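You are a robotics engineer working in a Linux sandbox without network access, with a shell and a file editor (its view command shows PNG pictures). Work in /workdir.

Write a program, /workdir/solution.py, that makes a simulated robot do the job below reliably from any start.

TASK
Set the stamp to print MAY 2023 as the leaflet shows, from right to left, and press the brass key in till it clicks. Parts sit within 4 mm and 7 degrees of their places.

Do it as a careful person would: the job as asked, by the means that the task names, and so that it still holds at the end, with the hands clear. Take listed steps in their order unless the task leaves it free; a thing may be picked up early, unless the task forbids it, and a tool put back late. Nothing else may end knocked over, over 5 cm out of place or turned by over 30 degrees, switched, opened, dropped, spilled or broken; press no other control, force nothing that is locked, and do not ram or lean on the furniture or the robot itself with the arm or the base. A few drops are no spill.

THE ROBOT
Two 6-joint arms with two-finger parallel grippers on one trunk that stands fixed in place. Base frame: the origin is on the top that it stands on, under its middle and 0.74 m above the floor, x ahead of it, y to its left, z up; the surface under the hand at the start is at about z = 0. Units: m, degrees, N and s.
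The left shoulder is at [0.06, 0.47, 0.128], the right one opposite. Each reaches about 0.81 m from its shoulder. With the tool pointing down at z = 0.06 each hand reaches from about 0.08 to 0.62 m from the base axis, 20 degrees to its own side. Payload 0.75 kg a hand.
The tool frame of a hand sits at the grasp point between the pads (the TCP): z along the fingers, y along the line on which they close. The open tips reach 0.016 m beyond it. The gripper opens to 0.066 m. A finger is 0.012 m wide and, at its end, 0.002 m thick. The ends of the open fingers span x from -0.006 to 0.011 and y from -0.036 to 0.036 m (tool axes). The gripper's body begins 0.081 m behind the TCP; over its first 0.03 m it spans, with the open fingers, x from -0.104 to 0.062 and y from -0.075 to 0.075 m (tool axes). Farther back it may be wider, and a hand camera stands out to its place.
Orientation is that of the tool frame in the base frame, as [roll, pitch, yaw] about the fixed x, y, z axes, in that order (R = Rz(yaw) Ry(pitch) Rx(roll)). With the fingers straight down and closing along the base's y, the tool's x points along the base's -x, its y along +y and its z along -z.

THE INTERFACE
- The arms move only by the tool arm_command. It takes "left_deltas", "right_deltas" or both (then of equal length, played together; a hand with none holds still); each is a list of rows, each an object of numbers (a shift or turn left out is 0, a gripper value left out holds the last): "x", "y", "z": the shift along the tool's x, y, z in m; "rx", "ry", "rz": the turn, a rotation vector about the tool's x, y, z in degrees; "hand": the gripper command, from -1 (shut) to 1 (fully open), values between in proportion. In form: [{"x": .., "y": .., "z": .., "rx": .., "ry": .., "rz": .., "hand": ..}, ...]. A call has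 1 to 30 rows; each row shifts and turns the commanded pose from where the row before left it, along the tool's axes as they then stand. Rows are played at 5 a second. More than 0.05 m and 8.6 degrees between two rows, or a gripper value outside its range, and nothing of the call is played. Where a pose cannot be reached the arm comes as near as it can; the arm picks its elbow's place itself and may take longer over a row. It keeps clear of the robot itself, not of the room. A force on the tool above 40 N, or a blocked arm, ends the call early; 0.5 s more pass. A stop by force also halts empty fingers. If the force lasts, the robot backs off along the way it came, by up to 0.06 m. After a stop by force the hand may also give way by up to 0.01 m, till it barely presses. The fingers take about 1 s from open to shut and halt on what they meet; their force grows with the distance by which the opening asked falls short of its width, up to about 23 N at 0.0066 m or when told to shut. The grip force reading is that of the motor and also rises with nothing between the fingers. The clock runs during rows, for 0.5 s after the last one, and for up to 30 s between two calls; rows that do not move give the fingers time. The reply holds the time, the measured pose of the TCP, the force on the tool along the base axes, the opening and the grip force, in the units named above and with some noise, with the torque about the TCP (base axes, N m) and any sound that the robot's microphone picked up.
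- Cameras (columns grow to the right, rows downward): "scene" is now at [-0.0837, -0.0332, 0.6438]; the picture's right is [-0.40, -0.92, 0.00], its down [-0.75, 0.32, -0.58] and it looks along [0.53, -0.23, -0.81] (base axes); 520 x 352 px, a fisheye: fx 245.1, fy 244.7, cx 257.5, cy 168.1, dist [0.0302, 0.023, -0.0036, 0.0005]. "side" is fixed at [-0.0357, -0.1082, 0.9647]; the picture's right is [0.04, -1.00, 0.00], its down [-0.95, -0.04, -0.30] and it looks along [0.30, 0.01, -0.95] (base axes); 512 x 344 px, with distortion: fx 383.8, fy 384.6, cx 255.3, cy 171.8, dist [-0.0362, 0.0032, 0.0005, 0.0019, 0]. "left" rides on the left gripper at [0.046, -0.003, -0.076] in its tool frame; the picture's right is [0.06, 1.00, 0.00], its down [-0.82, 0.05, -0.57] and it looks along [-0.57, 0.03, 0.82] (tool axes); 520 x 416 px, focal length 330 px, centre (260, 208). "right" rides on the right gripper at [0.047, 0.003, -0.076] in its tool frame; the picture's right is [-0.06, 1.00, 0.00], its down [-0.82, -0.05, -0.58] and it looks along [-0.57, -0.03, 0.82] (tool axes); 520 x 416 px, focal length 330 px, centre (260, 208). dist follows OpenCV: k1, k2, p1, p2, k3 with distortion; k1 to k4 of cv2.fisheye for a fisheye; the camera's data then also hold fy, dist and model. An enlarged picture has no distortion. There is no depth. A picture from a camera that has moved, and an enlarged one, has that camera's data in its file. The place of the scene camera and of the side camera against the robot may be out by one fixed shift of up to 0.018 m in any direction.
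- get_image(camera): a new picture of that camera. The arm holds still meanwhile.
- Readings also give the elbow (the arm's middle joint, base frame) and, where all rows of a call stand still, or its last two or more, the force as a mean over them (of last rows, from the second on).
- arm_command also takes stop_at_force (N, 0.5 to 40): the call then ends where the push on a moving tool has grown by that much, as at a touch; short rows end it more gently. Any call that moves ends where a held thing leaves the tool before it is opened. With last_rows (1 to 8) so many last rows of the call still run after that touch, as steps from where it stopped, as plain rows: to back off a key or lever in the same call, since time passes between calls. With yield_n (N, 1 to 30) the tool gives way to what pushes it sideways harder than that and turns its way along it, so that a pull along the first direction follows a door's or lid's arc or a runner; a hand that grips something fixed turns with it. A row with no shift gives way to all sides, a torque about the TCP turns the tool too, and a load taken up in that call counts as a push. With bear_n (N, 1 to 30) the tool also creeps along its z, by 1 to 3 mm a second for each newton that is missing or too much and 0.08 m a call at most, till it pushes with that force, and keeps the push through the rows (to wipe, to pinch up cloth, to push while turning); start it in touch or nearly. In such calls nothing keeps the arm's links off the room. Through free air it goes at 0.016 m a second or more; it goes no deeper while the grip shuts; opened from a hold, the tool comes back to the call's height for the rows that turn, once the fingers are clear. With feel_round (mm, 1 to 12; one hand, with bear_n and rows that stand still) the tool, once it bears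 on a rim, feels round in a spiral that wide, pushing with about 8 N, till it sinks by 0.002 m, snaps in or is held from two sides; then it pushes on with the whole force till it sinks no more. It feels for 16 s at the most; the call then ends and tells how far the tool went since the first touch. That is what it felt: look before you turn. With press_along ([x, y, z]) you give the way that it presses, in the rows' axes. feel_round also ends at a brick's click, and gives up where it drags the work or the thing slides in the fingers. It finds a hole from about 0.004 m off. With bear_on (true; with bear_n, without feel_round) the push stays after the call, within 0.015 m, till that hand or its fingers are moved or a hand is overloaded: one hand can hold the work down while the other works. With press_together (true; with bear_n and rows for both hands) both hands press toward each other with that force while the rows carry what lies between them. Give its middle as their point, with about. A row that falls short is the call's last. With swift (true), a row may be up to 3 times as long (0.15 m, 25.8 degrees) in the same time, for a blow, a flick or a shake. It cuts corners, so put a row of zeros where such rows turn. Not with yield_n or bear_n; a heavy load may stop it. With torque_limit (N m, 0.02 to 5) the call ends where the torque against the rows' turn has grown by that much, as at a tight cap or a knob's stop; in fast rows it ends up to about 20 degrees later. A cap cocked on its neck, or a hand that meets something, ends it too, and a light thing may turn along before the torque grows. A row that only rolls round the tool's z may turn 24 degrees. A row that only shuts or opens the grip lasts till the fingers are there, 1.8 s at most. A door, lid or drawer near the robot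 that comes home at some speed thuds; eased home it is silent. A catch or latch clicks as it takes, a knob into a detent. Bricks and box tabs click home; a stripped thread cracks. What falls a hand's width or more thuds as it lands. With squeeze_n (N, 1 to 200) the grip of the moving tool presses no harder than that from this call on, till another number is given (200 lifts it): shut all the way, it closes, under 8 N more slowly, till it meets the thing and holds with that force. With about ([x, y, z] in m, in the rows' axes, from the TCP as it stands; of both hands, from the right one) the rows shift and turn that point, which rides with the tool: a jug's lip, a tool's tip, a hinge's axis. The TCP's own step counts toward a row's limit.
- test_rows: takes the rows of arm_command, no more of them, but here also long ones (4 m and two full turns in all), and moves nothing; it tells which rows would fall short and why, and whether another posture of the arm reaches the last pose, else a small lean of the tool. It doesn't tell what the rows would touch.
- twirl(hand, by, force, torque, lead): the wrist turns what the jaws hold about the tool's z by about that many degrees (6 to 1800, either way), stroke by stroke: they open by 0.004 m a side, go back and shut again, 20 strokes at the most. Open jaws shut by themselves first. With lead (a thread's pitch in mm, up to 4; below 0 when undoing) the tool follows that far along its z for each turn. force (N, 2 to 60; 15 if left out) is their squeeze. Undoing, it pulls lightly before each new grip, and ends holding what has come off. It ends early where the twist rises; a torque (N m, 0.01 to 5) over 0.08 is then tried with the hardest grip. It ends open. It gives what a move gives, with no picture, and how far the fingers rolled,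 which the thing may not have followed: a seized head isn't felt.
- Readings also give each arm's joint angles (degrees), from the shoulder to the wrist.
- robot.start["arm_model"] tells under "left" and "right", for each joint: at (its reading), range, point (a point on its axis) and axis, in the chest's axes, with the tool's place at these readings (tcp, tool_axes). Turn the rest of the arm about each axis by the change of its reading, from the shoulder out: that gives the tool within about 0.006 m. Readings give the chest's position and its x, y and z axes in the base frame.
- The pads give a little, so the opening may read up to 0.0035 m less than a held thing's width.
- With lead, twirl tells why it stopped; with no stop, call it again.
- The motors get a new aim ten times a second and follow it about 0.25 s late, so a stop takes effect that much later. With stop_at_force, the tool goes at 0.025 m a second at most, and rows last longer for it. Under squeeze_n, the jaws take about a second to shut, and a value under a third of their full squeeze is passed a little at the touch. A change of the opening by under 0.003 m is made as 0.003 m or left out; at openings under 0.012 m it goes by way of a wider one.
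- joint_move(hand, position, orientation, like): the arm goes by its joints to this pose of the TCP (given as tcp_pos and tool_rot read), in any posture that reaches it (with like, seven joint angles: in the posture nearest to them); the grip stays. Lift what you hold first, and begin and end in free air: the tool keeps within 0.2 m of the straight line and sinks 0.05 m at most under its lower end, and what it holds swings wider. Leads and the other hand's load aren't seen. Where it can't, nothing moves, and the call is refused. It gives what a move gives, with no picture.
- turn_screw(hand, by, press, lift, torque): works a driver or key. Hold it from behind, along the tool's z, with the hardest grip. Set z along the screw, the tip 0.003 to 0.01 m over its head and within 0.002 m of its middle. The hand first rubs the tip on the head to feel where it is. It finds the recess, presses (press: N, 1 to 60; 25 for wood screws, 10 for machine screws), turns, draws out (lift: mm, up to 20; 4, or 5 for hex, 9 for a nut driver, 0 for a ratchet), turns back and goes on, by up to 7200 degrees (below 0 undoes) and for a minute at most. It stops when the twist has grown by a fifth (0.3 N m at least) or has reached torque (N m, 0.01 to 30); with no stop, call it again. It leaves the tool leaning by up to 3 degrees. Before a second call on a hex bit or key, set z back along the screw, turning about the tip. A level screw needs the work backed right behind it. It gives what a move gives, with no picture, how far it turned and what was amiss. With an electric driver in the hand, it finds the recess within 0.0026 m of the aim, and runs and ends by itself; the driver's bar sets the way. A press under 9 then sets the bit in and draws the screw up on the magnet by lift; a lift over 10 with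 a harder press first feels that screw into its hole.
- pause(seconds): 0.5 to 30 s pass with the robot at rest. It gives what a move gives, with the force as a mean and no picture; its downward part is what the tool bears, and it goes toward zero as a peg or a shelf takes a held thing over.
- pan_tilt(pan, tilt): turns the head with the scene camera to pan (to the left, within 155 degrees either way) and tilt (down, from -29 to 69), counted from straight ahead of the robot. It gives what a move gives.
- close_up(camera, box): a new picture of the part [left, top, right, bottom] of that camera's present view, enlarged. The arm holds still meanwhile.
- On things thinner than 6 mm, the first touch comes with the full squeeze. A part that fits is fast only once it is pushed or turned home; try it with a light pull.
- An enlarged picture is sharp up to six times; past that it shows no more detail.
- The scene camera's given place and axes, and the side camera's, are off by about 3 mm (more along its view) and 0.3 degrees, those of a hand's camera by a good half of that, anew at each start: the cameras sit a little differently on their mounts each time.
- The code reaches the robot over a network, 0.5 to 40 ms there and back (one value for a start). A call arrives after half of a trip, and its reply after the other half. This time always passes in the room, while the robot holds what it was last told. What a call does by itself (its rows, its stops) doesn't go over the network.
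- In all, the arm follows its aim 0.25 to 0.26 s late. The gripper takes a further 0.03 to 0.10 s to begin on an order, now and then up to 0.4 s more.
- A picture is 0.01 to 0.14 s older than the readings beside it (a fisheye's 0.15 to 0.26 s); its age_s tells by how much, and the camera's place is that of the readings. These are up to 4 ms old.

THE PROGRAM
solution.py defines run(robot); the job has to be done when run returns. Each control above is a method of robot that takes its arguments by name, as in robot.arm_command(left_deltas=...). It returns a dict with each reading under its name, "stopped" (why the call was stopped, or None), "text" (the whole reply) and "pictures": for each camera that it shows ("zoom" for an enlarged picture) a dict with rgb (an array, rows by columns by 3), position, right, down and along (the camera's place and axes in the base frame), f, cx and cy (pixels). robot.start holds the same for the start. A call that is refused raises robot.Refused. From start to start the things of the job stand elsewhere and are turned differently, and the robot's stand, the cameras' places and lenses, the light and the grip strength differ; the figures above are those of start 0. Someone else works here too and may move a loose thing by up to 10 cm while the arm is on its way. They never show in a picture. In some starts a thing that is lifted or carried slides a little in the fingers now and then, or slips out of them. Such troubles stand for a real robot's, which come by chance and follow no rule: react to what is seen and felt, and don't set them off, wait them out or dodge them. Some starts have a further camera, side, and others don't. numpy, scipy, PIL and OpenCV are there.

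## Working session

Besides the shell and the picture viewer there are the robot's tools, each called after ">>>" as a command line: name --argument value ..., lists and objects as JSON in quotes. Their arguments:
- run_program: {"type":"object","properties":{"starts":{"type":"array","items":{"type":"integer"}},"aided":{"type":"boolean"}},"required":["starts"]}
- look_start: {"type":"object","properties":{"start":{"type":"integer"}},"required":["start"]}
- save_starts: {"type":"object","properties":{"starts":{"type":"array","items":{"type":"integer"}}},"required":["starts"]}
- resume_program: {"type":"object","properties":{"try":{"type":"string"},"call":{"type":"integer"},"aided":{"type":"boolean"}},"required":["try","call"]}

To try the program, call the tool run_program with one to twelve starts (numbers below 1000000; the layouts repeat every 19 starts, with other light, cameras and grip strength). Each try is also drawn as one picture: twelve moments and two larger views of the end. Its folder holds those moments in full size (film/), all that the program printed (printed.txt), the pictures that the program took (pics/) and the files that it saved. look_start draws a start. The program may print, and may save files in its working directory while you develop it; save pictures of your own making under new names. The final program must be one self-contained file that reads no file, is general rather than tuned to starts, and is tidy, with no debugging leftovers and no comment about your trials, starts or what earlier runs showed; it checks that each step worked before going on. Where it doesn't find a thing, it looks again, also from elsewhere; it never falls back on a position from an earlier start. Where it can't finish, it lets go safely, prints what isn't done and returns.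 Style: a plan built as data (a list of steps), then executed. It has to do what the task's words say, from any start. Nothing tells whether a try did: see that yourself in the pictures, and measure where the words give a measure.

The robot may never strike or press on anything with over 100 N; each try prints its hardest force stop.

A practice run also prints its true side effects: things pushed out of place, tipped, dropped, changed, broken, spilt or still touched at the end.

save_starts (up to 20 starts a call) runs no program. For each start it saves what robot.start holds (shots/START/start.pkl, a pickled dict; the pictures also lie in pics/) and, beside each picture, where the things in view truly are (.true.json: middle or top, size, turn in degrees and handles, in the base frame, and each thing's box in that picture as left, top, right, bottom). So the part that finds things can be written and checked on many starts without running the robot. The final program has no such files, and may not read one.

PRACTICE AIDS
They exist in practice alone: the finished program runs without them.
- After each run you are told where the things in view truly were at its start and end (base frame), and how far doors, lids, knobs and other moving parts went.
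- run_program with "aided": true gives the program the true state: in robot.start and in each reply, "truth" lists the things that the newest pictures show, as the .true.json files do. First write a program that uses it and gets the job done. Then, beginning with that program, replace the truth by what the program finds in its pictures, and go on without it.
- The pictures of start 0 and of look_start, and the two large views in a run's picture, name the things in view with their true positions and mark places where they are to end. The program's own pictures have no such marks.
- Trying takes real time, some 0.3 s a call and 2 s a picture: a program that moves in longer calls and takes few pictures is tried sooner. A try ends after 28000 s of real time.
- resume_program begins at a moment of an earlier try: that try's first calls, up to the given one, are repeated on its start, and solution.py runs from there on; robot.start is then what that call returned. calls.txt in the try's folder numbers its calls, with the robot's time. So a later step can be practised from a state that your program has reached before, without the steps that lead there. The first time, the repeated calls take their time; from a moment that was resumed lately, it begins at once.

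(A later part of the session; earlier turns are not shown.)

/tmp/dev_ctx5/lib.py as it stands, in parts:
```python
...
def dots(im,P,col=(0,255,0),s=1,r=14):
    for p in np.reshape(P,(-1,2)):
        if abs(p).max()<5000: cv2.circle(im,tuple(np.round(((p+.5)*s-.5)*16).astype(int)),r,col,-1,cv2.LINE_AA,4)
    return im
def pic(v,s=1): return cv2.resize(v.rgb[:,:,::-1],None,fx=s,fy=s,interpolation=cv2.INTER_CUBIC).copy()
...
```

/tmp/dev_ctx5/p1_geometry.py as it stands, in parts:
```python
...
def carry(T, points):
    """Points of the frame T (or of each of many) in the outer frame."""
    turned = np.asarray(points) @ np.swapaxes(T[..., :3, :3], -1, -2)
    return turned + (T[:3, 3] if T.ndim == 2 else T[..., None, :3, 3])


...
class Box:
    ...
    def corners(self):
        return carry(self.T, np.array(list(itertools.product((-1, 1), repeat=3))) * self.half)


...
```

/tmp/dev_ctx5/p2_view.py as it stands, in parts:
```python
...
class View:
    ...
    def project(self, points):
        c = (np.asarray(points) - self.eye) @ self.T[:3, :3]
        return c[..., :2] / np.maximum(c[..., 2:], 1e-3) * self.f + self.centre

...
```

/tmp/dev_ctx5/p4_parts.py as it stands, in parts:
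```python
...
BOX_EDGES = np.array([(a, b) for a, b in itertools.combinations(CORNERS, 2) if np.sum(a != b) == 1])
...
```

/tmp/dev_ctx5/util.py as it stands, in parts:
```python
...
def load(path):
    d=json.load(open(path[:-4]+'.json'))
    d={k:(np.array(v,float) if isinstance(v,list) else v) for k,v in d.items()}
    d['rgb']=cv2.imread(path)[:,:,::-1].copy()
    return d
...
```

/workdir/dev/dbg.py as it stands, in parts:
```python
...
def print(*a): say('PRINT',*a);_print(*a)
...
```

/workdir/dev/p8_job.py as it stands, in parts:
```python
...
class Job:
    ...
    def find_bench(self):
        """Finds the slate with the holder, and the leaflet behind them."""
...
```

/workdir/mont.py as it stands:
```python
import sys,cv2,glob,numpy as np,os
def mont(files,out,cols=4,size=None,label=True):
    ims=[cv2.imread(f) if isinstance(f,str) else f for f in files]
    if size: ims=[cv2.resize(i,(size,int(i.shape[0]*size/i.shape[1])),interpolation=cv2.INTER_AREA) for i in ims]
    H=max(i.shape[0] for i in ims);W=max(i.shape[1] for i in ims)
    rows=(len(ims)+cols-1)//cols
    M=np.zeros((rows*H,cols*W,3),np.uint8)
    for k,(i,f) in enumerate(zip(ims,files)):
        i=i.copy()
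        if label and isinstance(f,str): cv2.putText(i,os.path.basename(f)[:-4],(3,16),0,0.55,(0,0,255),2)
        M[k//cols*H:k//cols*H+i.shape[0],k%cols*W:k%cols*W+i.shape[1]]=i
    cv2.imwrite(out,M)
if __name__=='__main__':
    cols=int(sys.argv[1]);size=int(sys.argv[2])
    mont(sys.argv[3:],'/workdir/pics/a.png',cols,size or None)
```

>>> run_program --starts '[20,40,22,24,25,28]' --aided true

```text
start 20: the program ran to its end; ended at 624 s after 507 calls; force stops 0; side effects: none; picture: runs/027_start20/film.png
truly, at the start (base frame, m): letter m block middle [0.329, 0.049, 0.027], turned -128.0 degrees; letter a block middle [0.158, -0.142, 0.027], turned -30.0 degrees; letter y block middle [0.121, -0.17, 0.027], turned 22.0 degrees; blank spacer middle [0.315, 0.152, 0.025], turned -7.0 degrees; figure two block middle [0.219, 0.122, 0.027], turned -84.0 degrees; figure zero block middle [0.082, 0.061, 0.007], turned 40.0 degrees; figure two block middle [0.248, 0.066, 0.027], turned 158.0 degrees; figure three block middle [0.284, 0.123, 0.027], turned 69.0 degrees; locking key middle [0.259, -0.312, 0.01], turned -87.0 degrees; stamp leaflet middle [0.458, -0.037, 0.133], turned -89.0 degrees; figure four block middle [0.23, 0.21, 0.027], turned -92.0 degrees; type holder middle [0.2, -0.025, 0.03], turned -90.0 degrees; typesetting slate middle [0.23, -0.025, 0.011], turned -90.0 degrees; letter u block middle [0.17, 0.21, 0.027], turned -88.0 degrees; letter j block middle [0.29, -0.205, 0.027], turned -89.0 degrees; letter n block middle [0.23, -0.205, 0.027], turned -91.0 degrees
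truly, at the end (base frame, m): letter m block middle [0.2, -0.081, 0.047], turned -90.0 degrees; letter a block middle [0.199, -0.062, 0.047], turned -90.0 degrees; letter y block middle [0.199, -0.045, 0.047], turned -90.0 degrees; blank spacer middle [0.2, -0.032, 0.045], turned -90.0 degrees; figure two block middle [0.2, -0.021, 0.047], turned -90.0 degrees; figure zero block middle [0.2, -0.007, 0.047], turned 90.0 degrees; figure two block middle [0.199, 0.007, 0.047], turned -90.0 degrees; figure three block middle [0.2, 0.02, 0.047], turned -90.0 degrees; locking key middle [0.2, 0.035, 0.045], turned -90.0 degrees; figure four block middle [0.23, 0.21, 0.027], turned -92.0 degrees; letter j block middle [0.29, -0.205, 0.027], turned -89.0 degrees; letter n block middle [0.23, -0.205, 0.027], turned -91.0 degrees; letter u block middle [0.17, 0.21, 0.027], turned -88.0 degrees; cloth middle [0.336, 0.725, 0.019], its own corners [[0.416, 0.715, 0.001], [0.372, 0.634, 0.003], [0.228, 0.659, 0.022], [0.361, 0.782, 0.003]], 23% lying open; ink pad block middle [0.16, 0.722, 0.013], turned -90.0 degrees; blue ink pad lid middle [0.075, 0.722, 0.008], turned -88.0 degrees
The stamp is set to MAY 2023 and locked.
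sim 624 calls 507 real 1016 cpu 87 MB 393

start 40: the program ran to its end; ended at 891 s after 731 calls; force stops 0; side effects: none; picture: runs/027_start40/film.png
truly, at the start (base frame, m): letter m block middle [0.365, -0.089, 0.027], turned -43.0 degrees; letter a block middle [0.19, 0.231, 0.009], turned -80.0 degrees; letter y block middle [0.398, -0.051, 0.027], turned -171.0 degrees; blank spacer middle [0.266, 0.262, 0.005], turned 177.0 degrees; figure two block middle [0.189, -0.126, 0.013], turned 41.0 degrees; figure zero block middle [0.433, 0.027, 0.027], turned 161.0 degrees; figure two block middle [0.254, -0.117, 0.027], turned -75.0 degrees; figure three block middle [0.222, -0.188, 0.027], turned 67.0 degrees; locking key middle [0.308, -0.126, 0.021], turned -61.0 degrees; type holder middle [0.3, -0.025, 0.03], turned -90.0 degrees; letter j block middle [0.39, -0.205, 0.027], turned -89.0 degrees; letter n block middle [0.33, -0.205, 0.027], turned -91.0 degrees; typesetting slate middle [0.33, -0.025, 0.011], turned -90.0 degrees; letter u block middle [0.27, 0.21, 0.027], turned -88.0 degrees; figure four block middle [0.33, 0.21, 0.027], turned -92.0 degrees; stamp leaflet middle [0.598, 0.011, 0.133], turned -91.0 degrees
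truly, at the end (base frame, m): letter m block middle [0.3, -0.081, 0.047], turned -90.0 degrees; letter a block middle [0.301, -0.062, 0.047], turned -90.0 degrees; letter y block middle [0.301, -0.045, 0.047], turned -90.0 degrees; blank spacer middle [0.3, -0.032, 0.045], turned 90.0 degrees; figure two block middle [0.3, 0.008, 0.047], turned -90.0 degrees; figure zero block middle [0.3, -0.006, 0.047], turned 90.0 degrees; figure two block middle [0.3, -0.02, 0.047], turned -90.0 degrees; figure three block middle [0.301, 0.021, 0.047], turned -90.0 degrees; locking key middle [0.3, 0.035, 0.045], turned 90.0 degrees; letter u block middle [0.27, 0.21, 0.027], turned -88.0 degrees; figure four block middle [0.33, 0.21, 0.027], turned -92.0 degrees; red ink pad lid middle [0.175, 0.647, 0.008], turned -73.0 degrees; letter n block middle [0.33, -0.205, 0.027], turned -91.0 degrees; letter j block middle [0.39, -0.205, 0.027], turned -89.0 degrees; ink pad block middle [0.26, 0.722, 0.013], turned -90.0 degrees; blue ink pad lid middle [0.175, 0.722, 0.008], turned -88.0 degrees
The key does not click; turning it over
The stamp is set to MAY 2023 and locked.
sim 891 calls 731 real 1413 cpu 107 MB 392

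start 22: the program ran to its end; ended at 892 s after 704 calls; force stops 0; side effects: none; picture: runs/027_start22/film.png
truly, at the start (base frame, m): letter m block middle [0.202, -0.08, 0.013], turned 156.0 degrees; letter a block middle [0.424, 0.168, 0.027], turned 141.0 degrees; letter y block middle [0.432, 0.001, 0.027], turned -129.0 degrees; blank spacer middle [0.408, -0.11, 0.025], turned -17.0 degrees; figure two block middle [0.319, -0.323, 0.013], turned -123.0 degrees; figure zero block middle [0.379, 0.01, 0.027], turned -17.0 degrees; figure two block middle [0.379, -0.047, 0.027], turned 81.0 degrees; figure three block middle [0.465, -0.193, 0.01], turned -70.0 degrees; locking key middle [0.222, -0.205, 0.021], turned 154.0 degrees; type holder middle [0.3, -0.025, 0.03], turned -90.0 degrees; typesetting slate middle [0.33, -0.025, 0.011], turned -90.0 degrees; letter n block middle [0.33, -0.205, 0.027], turned -91.0 degrees; letter u block middle [0.27, 0.21, 0.027], turned -87.0 degrees; letter j block middle [0.39, -0.205, 0.027], turned -89.0 degrees; figure four block middle [0.33, 0.21, 0.027], turned -92.0 degrees; stamp leaflet middle [0.597, -0.035, 0.133], turned -92.0 degrees
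truly, at the end (base frame, m): letter m block middle [0.3, -0.081, 0.047], turned -90.0 degrees; letter a block middle [0.3, -0.061, 0.047], turned -90.0 degrees; letter y block middle [0.3, -0.044, 0.047], turned -90.0 degrees; blank spacer middle [0.3, -0.032, 0.045], turned 90.0 degrees; figure two block middle [0.3, -0.02, 0.047], turned -90.0 degrees; figure zero block middle [0.3, -0.006, 0.047], turned -90.0 degrees; figure two block middle [0.3, 0.008, 0.047], turned -90.0 degrees; figure three block middle [0.3, 0.021, 0.047], turned -90.0 degrees; locking key middle [0.3, 0.035, 0.045], turned -90.0 degrees; letter u block middle [0.27, 0.21, 0.027], turned -87.0 degrees; figure four block middle [0.33, 0.21, 0.027], turned -92.0 degrees; letter n block middle [0.33, -0.205, 0.027], turned -91.0 degrees; red ink pad lid middle [0.175, 0.647, 0.008], turned -73.0 degrees; letter j block middle [0.39, -0.205, 0.027], turned -89.0 degrees; ink pad block middle [0.26, 0.722, 0.013], turned -90.0 degrees; blue ink pad lid middle [0.175, 0.722, 0.008], turned -88.0 degrees
the 3 is not where it was; looking again
The key does not click; turning it over
The stamp is set to MAY 2023 and locked.
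sim 892 calls 704 real 1343 cpu 128 MB 394

start 24: the program ran to its end; ended at 933 s after 719 calls; force stops 0; side effects: none; picture: runs/027_start24/film.png
truly, at the start (base frame, m): letter m block middle [0.189, -0.028, 0.01], turned 77.0 degrees; letter a block middle [0.396, 0.132, 0.027], turned 97.0 degrees; letter y block middle [0.227, -0.228, 0.027], turned 174.0 degrees; blank spacer middle [0.39, -0.088, 0.025], turned 174.0 degrees; figure two block middle [0.432, -0.033, 0.027], turned 154.0 degrees; figure zero block middle [0.432, -0.139, 0.027], turned 174.0 degrees; figure two block middle [0.266, 0.054, 0.027], turned -107.0 degrees; figure three block middle [0.207, -0.285, 0.013], turned -57.0 degrees; locking key middle [0.269, -0.385, 0.007], turned 5.0 degrees; type holder middle [0.3, -0.075, 0.03], turned -90.0 degrees; typesetting slate middle [0.33, -0.075, 0.011], turned -90.0 degrees; letter u block middle [0.27, 0.16, 0.027], turned -88.0 degrees; figure four block middle [0.33, 0.16, 0.027], turned -92.0 degrees; stamp leaflet middle [0.569, -0.063, 0.133], turned -90.0 degrees; letter n block middle [0.33, -0.255, 0.027], turned -91.0 degrees; letter j block middle [0.39, -0.255, 0.027], turned -89.0 degrees
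truly, at the end (base frame, m): letter m block middle [0.287, -0.197, 0.027], turned 105.0 degrees; letter a block middle [0.396, 0.132, 0.027], turned 97.0 degrees; letter y block middle [0.227, -0.228, 0.027], turned 174.0 degrees; blank spacer middle [0.385, -0.121, 0.025], turned -175.0 degrees; figure two block middle [0.436, -0.017, 0.027], turned 149.0 degrees; figure zero block middle [0.432, -0.139, 0.027], turned 174.0 degrees; figure two block middle [0.266, 0.054, 0.027], turned -107.0 degrees; figure three block middle [0.207, -0.285, 0.013], turned -57.0 degrees; locking key middle [0.269, -0.385, 0.007], turned 5.0 degrees; letter n block middle [0.33, -0.255, 0.027], turned -91.0 degrees; red ink pad lid middle [0.175, 0.597, 0.008], turned -73.0 degrees; letter j block middle [0.39, -0.255, 0.027], turned -89.0 degrees; ink pad block middle [0.26, 0.672, 0.013], turned -90.0 degrees; blue ink pad lid middle [0.175, 0.672, 0.008], turned -88.0 degrees; letter u block middle [0.27, 0.16, 0.027], turned -87.0 degrees; figure four block middle [0.33, 0.16, 0.027], turned -92.0 degrees
the fingers did not shut on the M; looking again
the fingers did not shut on the M; looking again
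Stopped: the M could not be set. Not done: set the M, set the A, set the Y, set the spacer, set the 2, set the 0, set the 2, set the 3, set the key, press the key in, take the hands away.
sim 933 calls 719 real 1341 cpu 93 MB 385

start 25: the program ran to its end; ended at 809 s after 669 calls; force stops 0; side effects: none; picture: runs/027_start25/film.png
truly, at the start (base frame, m): letter m block middle [0.331, 0.135, 0.027], turned 30.0 degrees; letter a block middle [0.093, 0.089, 0.009], turned -4.0 degrees; letter y block middle [0.137, -0.353, 0.013], turned -100.0 degrees; blank spacer middle [0.268, 0.102, 0.025], turned -157.0 degrees; figure two block middle [0.176, 0.115, 0.027], turned -162.0 degrees; figure zero block middle [0.33, 0.053, 0.027], turned 138.0 degrees; figure two block middle [0.27, 0.207, 0.027], turned -172.0 degrees; figure three block middle [0.307, -0.094, 0.027], turned -147.0 degrees; locking key middle [0.227, -0.331, 0.007], turned 12.0 degrees; stamp leaflet middle [0.502, -0.001, 0.133], turned -89.0 degrees; typesetting slate middle [0.23, -0.025, 0.011], turned -90.0 degrees; type holder middle [0.2, -0.025, 0.03], turned -90.0 degrees; letter j block middle [0.29, -0.205, 0.027], turned -89.0 degrees; figure four block middle [0.23, 0.21, 0.027], turned -92.0 degrees; letter n block middle [0.23, -0.205, 0.027], turned -91.0 degrees; letter u block middle [0.17, 0.21, 0.027], turned -87.0 degrees
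truly, at the end (base frame, m): letter m block middle [0.201, -0.081, 0.047], turned -90.0 degrees; letter a block middle [0.201, -0.062, 0.047], turned -90.0 degrees; letter y block middle [0.2, -0.045, 0.047], turned -90.0 degrees; blank spacer middle [0.201, -0.032, 0.045], turned 90.0 degrees; figure two block middle [0.201, -0.021, 0.047], turned -90.0 degrees; figure zero block middle [0.201, -0.007, 0.047], turned 90.0 degrees; figure two block middle [0.201, 0.007, 0.047], turned -90.0 degrees; figure three block middle [0.201, 0.02, 0.047], turned -90.0 degrees; locking key middle [0.2, 0.034, 0.045], turned -90.0 degrees; figure four block middle [0.23, 0.21, 0.027], turned -92.0 degrees; letter j block middle [0.29, -0.205, 0.027], turned -89.0 degrees; letter n block middle [0.23, -0.205, 0.027], turned -91.0 degrees; letter u block middle [0.17, 0.21, 0.027], turned -87.0 degrees; cloth middle [0.336, 0.725, 0.019], its own corners [[0.415, 0.715, 0.001], [0.371, 0.634, 0.003], [0.228, 0.659, 0.022], [0.36, 0.782, 0.003]], 23% lying open; red ink pad lid middle [0.075, 0.647, 0.008], turned -73.0 degrees; ink pad block middle [0.16, 0.722, 0.013], turned -90.0 degrees
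The key does not click; turning it over
The stamp is set to MAY 2023 and locked.
sim 809 calls 669 real 1253 cpu 105 MB 394

start 28: the program ran to its end; ended at 696 s after 577 calls; force stops 0; side effects: none; picture: runs/027_start28/film.png
truly, at the start (base frame, m): letter m block middle [0.146, 0.235, 0.011], turned -22.0 degrees; letter a block middle [0.381, 0.159, 0.027], turned -179.0 degrees; letter y block middle [0.144, -0.111, 0.013], turned -123.0 degrees; blank spacer middle [0.363, -0.036, 0.025], turned 127.0 degrees; figure two block middle [0.273, -0.245, 0.027], turned -167.0 degrees; figure zero block middle [0.348, -0.122, 0.027], turned 144.0 degrees; figure two block middle [0.383, 0.042, 0.027], turned 114.0 degrees; figure three block middle [0.204, 0.01, 0.027], turned -76.0 degrees; locking key middle [0.183, -0.089, 0.021], turned 157.0 degrees; figure four block middle [0.28, 0.21, 0.027], turned -92.0 degrees; letter u block middle [0.22, 0.21, 0.027], turned -88.0 degrees; type holder middle [0.25, -0.025, 0.03], turned -90.0 degrees; letter n block middle [0.28, -0.205, 0.027], turned -91.0 degrees; letter j block middle [0.34, -0.205, 0.027], turned -89.0 degrees; typesetting slate middle [0.28, -0.025, 0.011], turned -90.0 degrees; stamp leaflet middle [0.538, -0.048, 0.133], turned -98.0 degrees
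truly, at the end (base frame, m): letter m block middle [0.25, -0.082, 0.047], turned -90.0 degrees; letter a block middle [0.25, -0.062, 0.047], turned -90.0 degrees; letter y block middle [0.25, -0.045, 0.047], turned -90.0 degrees; blank spacer middle [0.25, -0.033, 0.045], turned 90.0 degrees; figure two block middle [0.25, -0.021, 0.047], turned -90.0 degrees; figure zero block middle [0.25, -0.007, 0.047], turned 90.0 degrees; figure two block middle [0.25, 0.007, 0.047], turned -90.0 degrees; figure three block middle [0.25, 0.02, 0.047], turned -90.0 degrees; locking key middle [0.25, 0.034, 0.045], turned 90.0 degrees; figure four block middle [0.28, 0.21, 0.027], turned -92.0 degrees; letter n block middle [0.28, -0.205, 0.027], turned -91.0 degrees; letter u block middle [0.22, 0.21, 0.027], turned -88.0 degrees; letter j block middle [0.34, -0.205, 0.027], turned -89.0 degrees; red ink pad lid middle [0.125, 0.647, 0.008], turned -73.0 degrees; ink pad block middle [0.21, 0.722, 0.013], turned -90.0 degrees; cloth middle [0.386, 0.725, 0.019], its own corners [[0.466, 0.715, 0.001], [0.422, 0.634, 0.003], [0.278, 0.659, 0.022], [0.411, 0.782, 0.003]], 23% lying open
The stamp is set to MAY 2023 and locked.
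sim 696 calls 577 real 1102 cpu 109 MB 390
```

```bash
cd /workdir/runs; grep -v "locate\|settle" 027_start24/dbg.txt | cut -c1-190 | head -70
```

```text
[38s #34] calibrated left [-0.5  0.6 -0.5 -0.1 -0.6 -3. ] [  1.  -13.9  -0.6  -0.1  -0.2  -0. ] [-2.2 -0.9  3.3  0.   0.   0. ]
[72s #55] calibrated right [-0.4  0.4 -0.1 -0.2  0.3  2. ] [ -2.7 -15.3  -0.6   0.1  -0.3  -0. ] [ 0.4 -0.7  3.1  0.  -0.  -0.1]
[76s #64] survey U(-30,235|1.37) 4(30,236|0.85) N(30,-181|1.00) A(96,207|0.79) Y(-74,-153|1.33) 2(-34,129|0.64) J(90,-180|0.89) key~(-31,-310|0.59) M~(-111,47|0.54) 3(-93,-210|0.78)
[90s #68] inspect right M -> M 0.88 up [-1. -0. -0.] [-111.4   46.    10. ] moved [-0.1 -0.6 -0. ] {'N': -0.29, 'U': -0.37, 'A': -0.32} ERR [-0.4 -1.  -0. ] tilt 90 yaw 77.0
[103s #77]   shut right 0.0198 29.1
[105s #80]   held M 0.20>0.54 slid [-0.  -0.1  1.   1.1] at [-111.1   43.4  113.1] lean 0 ERR [-0.1 -0.6  0.1] tilt 90 yaw 77.0
[111s #85]   held M 0.54>0.52 slid [-0.  -0.2  0.2  0.3] at [92.1 -0.3 44.8] lean -1 ERR [ 0.1  0.7 -1.2] tilt 91 yaw -180.0
[126s #96] inspect right M -> N 0.52 up [ 0.  1. -0.] [90.  -8.9 24. ] moved [-0.  -8.9  0. ] {'U': -0.37, 'A': -0.06, 'Y': -0.28, 'M': -0.15} ERR [ 60.  171.1  -2.4] tilt 0 yaw -91.0
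[159s #121]   shut right 0.0198 29.0
[161s #124]   held N -0.93>-0.21 slid [-0.5  0.  -0.4 -0.9] at [ 94.4  -8.3 109.6] lean -55 ERR [ 64.4 171.7  83.2] tilt 0 yaw -91.0
[181s #137]   held N -0.21>-0.01 slid [-0.2  0.1  0.2  0.3] at [83.9  3.6 39.6] lean 41 ERR [ 53.9 183.6  13.2] tilt 0 yaw -91.0
[193s #152] survey U(-30,235|1.38) N(30,-180|0.98) 4(29,236|0.85) A(96,208|0.76) Y(-74,-153|1.33) 2(-34,130|0.75) J(90,-180|0.91) key~(-31,-310|0.57) M(84,5|1.12) 3(-94,-210|0.75)
[208s #157] inspect right M -> M 1.43 up [0. 0. 1.] [84.5  5.  26.4] moved [0.8 0.1 0. ] {} ERR [ 0.5 -0.   0. ] tilt 0 yaw 2.0
[241s #182]   shut right 0.0248 28.8
[242s #183] PRINT the fingers did not shut on the M; looking again
[246s #193] survey U(-30,235|1.37) N(30,-181|1.01) 4(30,236|0.87) A(96,208|0.76) Y(-74,-153|1.30) 2(-34,129|0.67) J(90,-180|0.90) key~(-31,-310|0.58) M~(87,1|0.84) 3(-93,-210|0.80)
[262s #197] inspect left M -> M 1.05 up [-1.  0. -0.] [87.5  1.1 24. ] moved [0.2 0.4 0. ] {} ERR [0.5 0.1 0. ] tilt 90 yaw 2.0
[276s #207]   shut left 0.0198 28.9
[278s #210]   held M 0.46>0.36 slid [ 0.1  0.  -0.1  0.4] at [ 87.5   1.9 104.1] lean 40 ERR [ 0.5 -0.1  0.1] tilt 89 yaw 2.0
[289s #215]   held M 0.36>0.35 slid [-0.1 -0.1 -0.1  0.2] at [90.2 -0.7 48. ] lean -50 ERR [0.2 0.3 0.6] tilt 1 yaw 165.0
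[308s #227] inspect right M -> M 1.33 up [ 0. -0.  1.] [91.  -2.8 26.4] moved [ 1.  -2.8  0. ] {} ERR [0.  0.2 0. ] tilt 0 yaw 165.0
[341s #252]   shut right 0.0248 29.1
[342s #253] PRINT the fingers did not shut on the M; looking again
[350s #263] survey U(-30,235|1.39) N(30,-181|1.01) 4(30,236|0.85) A(97,208|0.76) Y(-74,-153|1.32) 2(-34,130|0.74) J(90,-180|0.91) key~(-31,-310|0.60) 3(-93,-210|0.78) M~(93,-7|0.77) spacer(8
[366s #268] inspect left M -> M 1.11 up [ 1. -0. -0.] [93.1 -7.  24. ] moved [-0.2  0.2 -0. ] {} ERR [ 0.1  0.  -0. ] tilt 90 yaw 165.0
[387s #285]   shut left 0.0198 28.6
[389s #288]   held M 1.12>1.15 slid [0.1 0.2 0.1 0.6] at [ 92.6  -8.3 108.8] lean -50 ERR [-0.4 -1.3 -0.2] tilt 90 yaw 165.0
[398s #293]   held M 1.15>1.16 slid [-0.1  0.1  0.1 -0.5] at [119.8  18.7  49.3] lean 40 ERR [ 0.8 -0.3 -1.1] tilt 1 yaw 0.0
[415s #305] inspect right M -> M 1.26 up [ 0. -0.  1.] [119.6  15.6  26.4] moved [-0.4 -4.4 -0. ] {} ERR [-0.4  0.6 -0. ] tilt 0 yaw 1.0
[452s #330]   shut right 0.0189 29.2
[454s #333]   held M 0.74>0.91 slid [-0.1  0.   0.9 -1.1] at [114.9   4.8 102.6] lean 2 ERR [ 0.9 -0.2 -0.8] tilt 1 yaw 3.0
[476s #347]   held M 0.91>1.14 slid [-0.  -0.1  0.1  0.1] at [ -20.8 -132.5   32.8] lean 3 ERR [ 0.2 -0.5 -0.6] tilt 3 yaw 120.0
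[494s #358] inspect right M -> M 1.19 up [0. 0. 1.] [ -15.2 -126.    26.4] moved [ 4.8  4.  -0. ] {} ERR [-0.2 -1.  -0. ] tilt 0 yaw 120.0
[525s #383]   shut right 0.0189 29.2
[527s #386]   held M 0.80>0.71 slid [-0.   0.  -0.1 -0.1] at [ -20.1 -131.6  110.2] lean -1 ERR [-0.1 -0.6 -1.2] tilt 2 yaw 120.0
[545s #399]   held M 0.71>0.67 slid [-0.  -0.   0.1  0.1] at [ -21. -133.   36.] lean -2 ERR [ 0.  -0.  -0.4] tilt 1 yaw 105.0
[557s #410] inspect right M -> M 1.09 up [ 0. -0.  1.] [ -15.  -125.6   26.4] moved [ 5.   4.4 -0. ] {} ERR [ 0.  -0.6 -0. ] tilt 0 yaw 105.0
[589s #435]   shut right 0.0189 29.2
[591s #438]   held M 0.70>0.70 slid [-0.1 -0.  -0.2 -0.2] at [ -18.9 -129.6  108.6] lean -2 ERR [ 0.1 -0.6 -0.8] tilt 3 yaw 106.0
[606s #451]   held M 0.70>0.72 slid [-0.  -0.   0.4 -0. ] at [ -20.9 -132.3   34. ] lean -2 ERR [ 0.1 -0.3 -0.4] tilt 2 yaw 105.0
[620s #462] inspect right M -> M 1.0 up [0. 0. 1.] [ -14.8 -125.    26.4] moved [5.2 5.  0. ] {} ERR [-0.8 -1.   0. ] tilt 0 yaw 105.0
[652s #487]   shut right 0.0189 28.8
[653s #490]   held M 0.65>0.76 slid [-0.1 -0.   0.2 -0.5] at [ -18.4 -129.5  110.5] lean -2 ERR [-0.4 -0.5 -0.9] tilt 3 yaw 106.0
[669s #503]   held M 0.76>0.70 slid [-0.  -0.   0.1 -0. ] at [ -19.6 -131.9   34.9] lean -2 ERR [-0.6  0.1 -0.5] tilt 1 yaw 105.0
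[684s #514] inspect right M -> M 1.08 up [0. 0. 1.] [ -14.9 -125.4   26.4] moved [ 5.1  4.6 -0. ] {} ERR [ 0.1 -1.4 -0. ] tilt 0 yaw 105.0
[716s #539]   shut right 0.0189 29.1
[718s #542]   held M 0.64>0.69 slid [-0.  -0.1  0.1 -0.6] at [ -17.6 -129.1  110.8] lean -2 ERR [ 0.4 -0.1 -0.6] tilt 4 yaw 107.0
[732s #555]   held M 0.69>0.71 slid [-0.  -0.   0.1 -0.5] at [ -20.1 -131.3   35.8] lean -2 ERR [-0.1 -0.3 -0.6] tilt 3 yaw 106.0
[746s #566] inspect right M -> M 1.0 up [-0. -0.  1.] [ -14.4 -123.9   26.4] moved [ 5.6  6.1 -0. ] {} ERR [-0.4 -0.9 -0. ] tilt 0 yaw 105.0
[778s #591]   shut right 0.0189 28.9
[779s #594]   held M 0.68>0.79 slid [-0.1  0.   0.1 -0.2] at [ -17.2 -127.5  106.4] lean -2 ERR [-0.2 -0.5 -1. ] tilt 3 yaw 105.0
[794s #607]   held M 0.79>0.77 slid [-0.  -0.   0.2  0.2] at [ -20.4 -132.2   32.9] lean -3 ERR [-0.4 -0.2 -0.5] tilt 2 yaw 105.0
[807s #618] inspect right M -> M 1.03 up [-0.  0.  1.] [ -14.1 -125.7   26.4] moved [ 5.9  4.3 -0. ] {} ERR [-0.1 -1.7 -0. ] tilt 0 yaw 105.0
[839s #643]   shut right 0.0189 29.5
[841s #646]   held M 0.72>0.78 slid [-0.1 -0.  -0.1 -0.3] at [ -16.7 -129.1  107.8] lean -2 ERR [ 0.3 -0.1 -0.6] tilt 4 yaw 105.0
[857s #659]   held M 0.78>0.79 slid [-0.  -0.   0.3  0.1] at [ -20.9 -131.6   35. ] lean -3 ERR [ 0.1  0.4 -1.4] tilt 3 yaw 104.0
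[869s #670] inspect right M -> M 1.13 up [0. 0. 1.] [ -14.7 -125.3   26.4] moved [ 5.3  4.7 -0. ] {} ERR [-0.7 -1.3 -0. ] tilt 0 yaw 105.0
[901s #695]   shut right 0.0189 29.3
[903s #698]   held M 0.61>0.60 slid [-0.1 -0.1 -0.7 -0.3] at [ -16.9 -128.2  112.9] lean -3 ERR [ 0.1 -0.2  0.5] tilt 4 yaw 105.0
[918s #711]   held M 0.60>0.63 slid [-0.   0.   0.4 -0. ] at [ -19.2 -131.1   37.2] lean -2 ERR [-0.2 -1.1 -0.2] tilt 3 yaw 105.0
[928s #717] PRINT Stopped: the M could not be set. Not done: set the M, set the A, set the Y, set the spacer, set the 2, set the 0, set the 2, set the 3, set the key, press the key in, take 
[933s #719] PRINT sim 933 calls 719 real 1341 cpu 93 MB 385
```

```bash
cd /workdir/runs; for s in 20 40 22 25 28; do echo == $s; grep "lower\|CHECK\|HEARD\|PRINT" 027_start$s/dbg.txt | sed 's/\] */] /;s/  */ /g' | awk '{ if ($3=="lower") printf "%s ", "L"$4"("$5$6","$7","$8")"; else print $0}' | cut -c1-220; done
```

```text
== 20
L4([0.3,0.3,-1.1) [141s #103] CHECK M 1.45 [-0.2 -0.1 -0. -0. -0. 0.1] ERR [-0.2 -0.6 -0. ] tilt 0 yaw -90.0
L4([0.3,0.4,-0.4) [179s #140] CHECK A 1.39 [-0.4 -0.8 -0. 0. 0. 0.2] ERR [ 0.6 -0.8 -0. ] tilt 0 yaw -90.0
L4([0.7,0.8,0.7) [217s #176] CHECK Y 1.41 [-0.3 -0.1 -0. -0.1 -0. 0. ] ERR [ 0.7 -0. -0. ] tilt 0 yaw -90.0
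L4([0.3,-0.2,-0.3) [273s #216] CHECK spacer 0.43 [-0.1 0.6 -0. -0.1 0. -0.2] ERR [-0.1 0.1 -0.5] tilt 0 yaw -90.0
L4([0.4,-0.4,0.6) [309s #252] CHECK 2 0.92 [ 0.2 0. 0. 0.1 -0. -0. ] ERR [0.2 0.1 0. ] tilt 0 yaw -90.0
L4([0.4,-0.,-0.5) [421s #343] CHECK 0 1.09 [ 0.4 0.6 -0. -0.1 0. 0.4] ERR [ 0.4 0.7 -0. ] tilt 0 yaw 90.0
L4([0.2,0.3,-0.9) [465s #381] CHECK 2 1.04 [-0.2 0.7 0. 0.1 0. 0.6] ERR [0.8 0.8 0. ] tilt 0 yaw -90.0
L4([-0.10.3,-0.7,-0.1) [508s #419] CHECK 3 0.99 [ 0.3 0. -0. -0.1 -0. 0.1] ERR [ 0.3 0.1 -0. ] tilt 0 yaw -90.0
[609s #497] HEARD arm_command snap
L5([0.1,0.7,0.6) [619s #505] CHECK key 0.41 [ 0.4 0.4 -0. 0. 0. 0.5] ERR [ 0.4 0.3 -0.5] tilt 0 yaw -90.0
[624s #507] PRINT The stamp is set to MAY 2023 and locked.
[624s #507] PRINT sim 624 calls 507 real 1016 cpu 87 MB 393
== 40
L4([0.0.7,0.3,0.) [111s #98] CHECK M 1.39 [-0.1 -0.2 -0. -0.1 0. 0.5] ERR [-0.1 -0.6 -0. ] tilt 0 yaw -90.0
L4([0.3,0.7,-0.2) [226s #189] CHECK A 1.38 [-0.2 -0.6 -0. 0.1 0.1 0.2] ERR [-0.2 -0.6 -0. ] tilt 0 yaw -90.0
L4([-0.0.5,-0.7,0.1) [284s #232] CHECK Y 1.37 [-0.2 -0. -0.1 -0.1 0. 0.5] ERR [-0.2 0. -0.1] tilt 0 yaw -90.0
L5([0.1,-0.8,-0.5) [386s #308] CHECK spacer 0.65 [-0.3 0.8 -0. -0.1 0. -0. ] ERR [-0.3 0.4 -0.5] tilt 0 yaw 90.0
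L4([-0.10.3,-0.9,-0.1) [430s #345] CHECK 2 0.84 [-0.2 -0.5 -0. -0. 0. -0.5] ERR [-0.2 -0.4 -0. ] tilt 0 yaw -90.0
L3([-0.3-0.1,1.1,0.2) [484s #387] CHECK 0 1.05 [ 0.3 -0.4 -0. 0. -0. -0.3] ERR [ 0.3 -0.4 -0. ] tilt 0 yaw 90.0
L4([-0.3-0.5,0.9,-0.) [526s #425] CHECK 2 1.19 [-0.2 -0.6 -0. -0. 0. 0.3] ERR [-0.2 -0.5 -0. ] tilt 0 yaw -90.0
L4([-0.10.8,0.6,0.2) [572s #467] CHECK 3 1.14 [-0.3 0.3 -0. -0.1 0. -0.2] ERR [-0.3 0.4 -0. ] tilt 0 yaw -90.0
L4([0.3,-1.4,8.7) L4([-0.90.4,-0.8,-0.1) [677s #551] CHECK key 0.55 [ 0. 0.7 -0. 0. -0. -0.5] ERR [ 0. 0.7 -0.5] tilt 180 yaw 90.0
[697s #570] CHECK key 0.51 [-0.2 0.6 -0. 0. -0. -0. ] ERR [-0.2 0.5 -0.5] tilt 180 yaw 90.0
[717s #589] CHECK key 0.46 [ 0.5 0.7 -0. 0. 0. 0.7] ERR [ 0.5 0.7 -0.5] tilt 180 yaw 90.0
[717s #589] PRINT The key does not click; turning it over
L4([-0.50.9,1.1,-0.1) [873s #715] CHECK key 0.59 [ 0. 0.3 -0. 0. 0. -0.3] ERR [ 0. 0.3 -1.5] tilt 0 yaw 90.0
[882s #724] HEARD arm_command snap
[886s #729] CHECK key 0.52 [-0. 0.4 -0. 0. 0. -0.2] ERR [-0. 0.4 -0.5] tilt 0 yaw 90.0
[891s #731] PRINT The stamp is set to MAY 2023 and locked.
[891s #731] PRINT sim 891 calls 731 real 1413 cpu 107 MB 392
== 22
L4([0.2,-0.1,-0.3) [147s #100] CHECK M 1.41 [-0.5 -0.2 -0. -0.2 -0. -0.1] ERR [ 0.5 -0.6 -0. ] tilt 0 yaw -90.0
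L4([-0.40.2,-1.2,-0.1) [189s #139] CHECK A 1.25 [-0. -0.1 0. 0. -0. 0.2] ERR [-0. -1.1 0. ] tilt 0 yaw -90.0
L4([0.2,-0.4,0.2) [238s #179] CHECK Y 0.94 [-0. -0.4 0. -0. 0. -0.3] ERR [-0. -0.4 0. ] tilt 0 yaw -90.0
L4([0.7,0.5,1.) [285s #218] CHECK spacer 0.55 [-0.1 0.1 0. -0.1 0. 0.1] ERR [-0.1 -0.3 -0.5] tilt 0 yaw 90.0
L6([0.6,0.8,1.4) [328s #258] CHECK 2 0.95 [-0. -0.2 -0. -0.1 0. 1. ] ERR [-0. -0.1 -0. ] tilt 0 yaw -90.0
L4([-0.30.5,-0.5,-0.) [378s #302] CHECK 0 1.1 [ 0.5 0.3 -0. -0.1 -0. 0.3] ERR [-0.5 0.4 -0. ] tilt 0 yaw -90.0
L5([0.4,0.2,0.3) [427s #344] CHECK 2 1.14 [ 0. -0.6 -0. -0. 0. 0.3] ERR [ 0. -0.5 -0. ] tilt 0 yaw -90.0
[445s #355] PRINT the 3 is not where it was; looking again
L4([-0.1-0.,0.4,-0.3) [595s #467] CHECK 3 1.01 [ 0.5 0.4 -0. -0.1 -0. 0.2] ERR [-0.5 0.5 -0. ] tilt 0 yaw -90.0
L4([0.3,0.1,0.4) [689s #540] CHECK key 0.56 [-0.3 0.5 -0. 0. -0. -0.1] ERR [-0.3 0.5 -0.5] tilt 180 yaw -90.0
[710s #560] CHECK key 0.52 [ 0.1 0.3 -0. 0. 0. -0.2] ERR [ 0.1 0.3 -0.5] tilt 180 yaw -90.0
[732s #581] CHECK key 0.56 [-0. 0.4 -0. 0. -0. -0.3] ERR [-0. 0.4 -0.5] tilt 180 yaw -90.0
[732s #581] PRINT The key does not click; turning it over
[879s #694] HEARD arm_command snap
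L4([-0.20.7,0.6,0.2) [888s #702] CHECK key 0.53 [-0.1 0.3 -0. 0. -0. -0.2] ERR [-0.1 0.3 -0.5] tilt 0 yaw -90.0
[892s #704] PRINT The stamp is set to MAY 2023 and locked.
[892s #704] PRINT sim 892 calls 704 real 1343 cpu 128 MB 394
== 25
L4([-0.-0.4,0.6,-0.3) [135s #100] CHECK M 1.18 [ 0.3 0.7 0. -0.1 0. -0. ] ERR [-0.7 1.2 0. ] tilt 0 yaw -90.0
L4([0.4,0.2,-0.2) [248s #189] CHECK A 1.31 [-0. -0.6 -0. -0.1 0. 0.6] ERR [-0. -0.5 -0. ] tilt 0 yaw -90.0
L6([0.2,0.9,2.8) [290s #227] CHECK Y 1.16 [ 0.1 -0.3 0. -0. -0. -0.1] ERR [ 0.1 -0.3 0. ] tilt 0 yaw -90.0
L4([-0.30.1,0.5,-0.3) [350s #272] CHECK spacer 0.46 [ 0.1 1.4 -0. -0.1 0. -0.5] ERR [-0.9 -0. -0.5] tilt 0 yaw 90.0
L4([-0.1-0.3,-0.2,-0.) [386s #308] CHECK 2 0.86 [ 0.2 0.4 0. -0. 0.1 0.1] ERR [-0.8 0.5 0. ] tilt 0 yaw -90.0
L3([-0.51.,0.4,0.3) [425s #347] CHECK 0 1.04 [ 0. 1.1 0. -0. -0. 0.9] ERR [0. 0.2 0. ] tilt 0 yaw 91.0
L4([0.,0.6,-2.3) [462s #381] CHECK 2 0.96 [ 0.2 -0.1 0. -0. 0.1 -0.2] ERR [-0.8 -0. 0. ] tilt 0 yaw -90.0
L4([0.,-0.5,0.4) [515s #423] CHECK 3 1.1 [ 0.2 0.2 -0. -0.1 -0. 0.2] ERR [ 0.2 0.3 -0. ] tilt 0 yaw -90.0
L4([-0.-0.2,-0.,-0.) [618s #509] CHECK key 0.44 [-0. 0.2 -0. 0. -0. -0.7] ERR [-0. 0.2 -0.5] tilt 180 yaw -90.0
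[640s #530] CHECK key 0.43 [-0.2 0.4 -0. 0. -0. -0.3] ERR [-0.2 1.4 -0.5] tilt 180 yaw -90.0
[660s #549] CHECK key 0.44 [-0.2 0.3 -0. -0. -0. -0.4] ERR [-0.2 1.3 -0.5] tilt 180 yaw -90.0
[660s #549] PRINT The key does not click; turning it over
[794s #659] HEARD arm_command snap
L6([-0.30.8,0.1,0.) [804s #667] CHECK key 0.43 [ 0. -0.1 -0. 0. -0. -0.7] ERR [ 0. 0.9 -0.5] tilt 0 yaw -90.0
[809s #669] PRINT The stamp is set to MAY 2023 and locked.
[809s #669] PRINT sim 809 calls 669 real 1253 cpu 105 MB 394
== 28
L4([0.1,0.4,0.2) [230s #172] CHECK M 1.4 [-0.2 0.1 -0. -0.1 0. 0.4] ERR [-0.2 -0.4 -0. ] tilt 0 yaw -90.0
L3([-0.1-0.2,0.5,0.2) [272s #212] CHECK A 0.95 [ 0.5 0.2 0. -0. -0. -0.1] ERR [0.5 0.2 0. ] tilt 0 yaw -90.0
L4([-0.10.5,0.2,0.) [321s #256] CHECK Y 1.08 [-0.2 -0.3 -0. -0. 0. -0.7] ERR [-0.2 -0.3 -0. ] tilt 0 yaw -90.0
L4([0.4,0.4,0.3) [362s #294] CHECK spacer 0.52 [-0.2 0.1 -0. -0.1 0. -0.1] ERR [-0.2 -0.3 -0.5] tilt 0 yaw 90.0
L4([0.0.7,0.9,0.) [406s #335] CHECK 2 1.04 [-0.3 -1. 0. 0. 0. -0.6] ERR [-0.3 -0.9 0. ] tilt 0 yaw -90.0
L4([0.,0.8,0.4) [455s #379] CHECK 0 1.15 [-0.3 0.2 -0. -0.1 0. 0.4] ERR [-0.3 0.3 -0. ] tilt 0 yaw 90.0
L4([0.2,-0.4,0.7) [508s #423] CHECK 2 1.12 [ 0.2 -0.4 -0. -0. -0. 0. ] ERR [ 0.2 -0.4 -0. ] tilt 0 yaw -90.0
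L5([0.3,-1.7,0.1) [555s #467] CHECK 3 0.96 [ 0.2 0.8 -0. -0. 0. 0.3] ERR [ 0.2 0.8 -0. ] tilt 0 yaw -90.0
[682s #567] HEARD arm_command snap
L5([0.1,0.7,0.6) [692s #575] CHECK key 0.46 [ 0. 0.2 -0. 0. -0. -0.1] ERR [ 0. 1.1 -0.5] tilt 0 yaw 90.0
[696s #577] PRINT The stamp is set to MAY 2023 and locked.
[696s #577] PRINT sim 696 calls 577 real 1102 cpu 109 MB 390
```

```bash
cd /workdir/runs/027_start24; ls pics | head -30; cat ../../dev/b1.py ../../dev/util.py; head -20 calls.txt
```

```text
000_left.json
000_left.png
000_right.json
000_right.png
000_scene.json
000_scene.png
000_side.json
000_side.png
004_scene.json
004_scene.png
005_zoom.json
005_zoom.png
006_zoom.json
006_zoom.png
007_zoom.json
007_zoom.png
008_zoom.json
008_zoom.png
009_zoom.json
009_zoom.png
010_zoom.json
010_zoom.png
011_zoom.json
011_zoom.png
012_zoom.json
012_zoom.png
013_zoom.json
013_zoom.png
016_left.json
016_left.png
from sh import *
L=runlog(sys.argv[1]);ims=[]
for a in sys.argv[2:]:
    e=L[min(L,key=lambda n:abs(n-int(a)))]; v=view_of(e); im=pic(v,1)
    ed,pts,px,nr=v.trace(np.eye(4),*bench_model([Box(T,2*h) for T,h in e['screens']],rails=True)(v,np.eye(4)))
    dots(im,px,r=12);ims.append(text(im,str(e['n'])))
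grid_out(ims,int(os.environ.get('C',3)))
import json,cv2,numpy as np,glob,os,sys
from scipy.spatial.transform import Rotation as Rot
sys.path.insert(0,'/workdir')
from mont import mont
def load(path):
    d=json.load(open(path[:-4]+'.json'))
    d={k:(np.array(v,float) if isinstance(v,list) else v) for k,v in d.items()}
    d['rgb']=cv2.imread(path)[:,:,::-1].copy()
    return d
def camRt(p):
    R=np.array([p['right'],p['down'],p['along']]).T
    u,_,v=np.linalg.svd(R)
    return u@v,np.array(p['position'])
def proj(p,R,t,X):
    c=(np.asarray(X)-t)@R
    return c[...,:2]/c[...,2:]*p['f']+[p['cx'],p['cy']]
def rect(hx,hy,z,c=(0,0)):
    P=np.array([[-hx,-hy,z],[hx,-hy,z],[hx,hy,z],[-hx,hy,z]],float);P[:,:2]+=c
    return [(P[i],P[(i+1)%4]) for i in range(4)]
def draw(im,p,R,t,segs,col=(0,255,0),s=1):
    for a,b in segs:
        X=a+np.linspace(0,1,40)[:,None]*(b-a)
        c=(X-t)@R
        X=X[c[:,2]>0.02]
        if len(X)<2: continue
        uv=(proj(p,R,t,X)+0.5)*s-0.5
        uv=np.clip(uv,-5000,5000)
        cv2.polylines(im,[np.round(uv*16).astype(np.int32)],False,col,1,cv2.LINE_AA,4)
import pickle
def data(run):
    d=pickle.load(open(f'/workdir/runs/{run}/data.pkl','rb'))
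    for e in d['D']: e['pic']['rgb']=cv2.imdecode(e['pic']['rgb'],1)
    return d
def bgr(p): return p['rgb'][:,:,::-1].copy()
1 2.1 s joint_move
2 3.4 s joint_move
3 4.5 s pan_tilt
4 4.5 s get_image
5 4.5 s close_up
6 4.9 s close_up
7 4.9 s close_up
8 4.9 s close_up
9 5.0 s close_up
10 5.0 s close_up
11 5.0 s close_up
12 5.0 s close_up
13 5.1 s close_up
14 5.4 s test_rows
15 8.7 s arm_command
16 8.7 s get_image
17 9.1 s test_rows
18 11.4 s arm_command
19 11.5 s get_image
20 11.6 s test_rows
```

```bash
cd /workdir/dev; cat > fb.py <<'E'
# replay find_bench from a run's pictures; draw the leaflet box on the overview
from lib import *
import glob
class Fake:
    def __init__(s,run):
        s.F=sorted(glob.glob(run+'/pics/*.png'));s.F=[f for f in s.F if not os.path.basename(f).startswith('000') and ('zoom' in f or 'scene' in f)];s.i=0
    def nxt(s,k):
        p=load(s.F[s.i]);s.i+=1;return {'pictures':{k:p}}
    def pan_tilt(s,**k): pass
    def get_image(s,**k): return s.nxt('scene')
    def close_up(s,**k): return s.nxt('zoom')
def bench(run):
    run=glob.glob(f'/workdir/runs/{run}*')[0]
    j=Job.__new__(Job);j.robot=Fake(run);j.arms=[]
    keep={}
    global find_leaflet
    f=find_leaflet
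    def g(v): keep['v']=v;return f(v)
    find_leaflet=g
    try: j.find_bench()
    finally: find_leaflet=f
    return j,keep['v']
if __name__=='__main__':
    ims=[]
    for r in sys.argv[1:]:
        j,v=bench(r);im=pic(v)
        for b in j.leaflet:
            c=b.corners();print(r,'foot',carry(b.T,np.array([[-1,-1,-1],[-1,1,-1]])*b.half)*1e3)
            for a,e in BOX_EDGES: dots(im,v.project(carry(b.T,np.linspace(a,e,60)*b.half)))
        ims.append(im)
    cv2.imwrite('/tmp/m.png',np.hstack(ims))
E
python3 fb.py 027_start24 027_start22
```

```text
Traceback (most recent call last):
  File "/workdir/dev/fb.py", line 26, in <module>
    j,v=bench(r);im=pic(v)
        ~~~~~^^^
  File "/workdir/dev/fb.py", line 22, in bench
    return j,keep['v']
             ~~~~^^^^^
KeyError: 'v'
```

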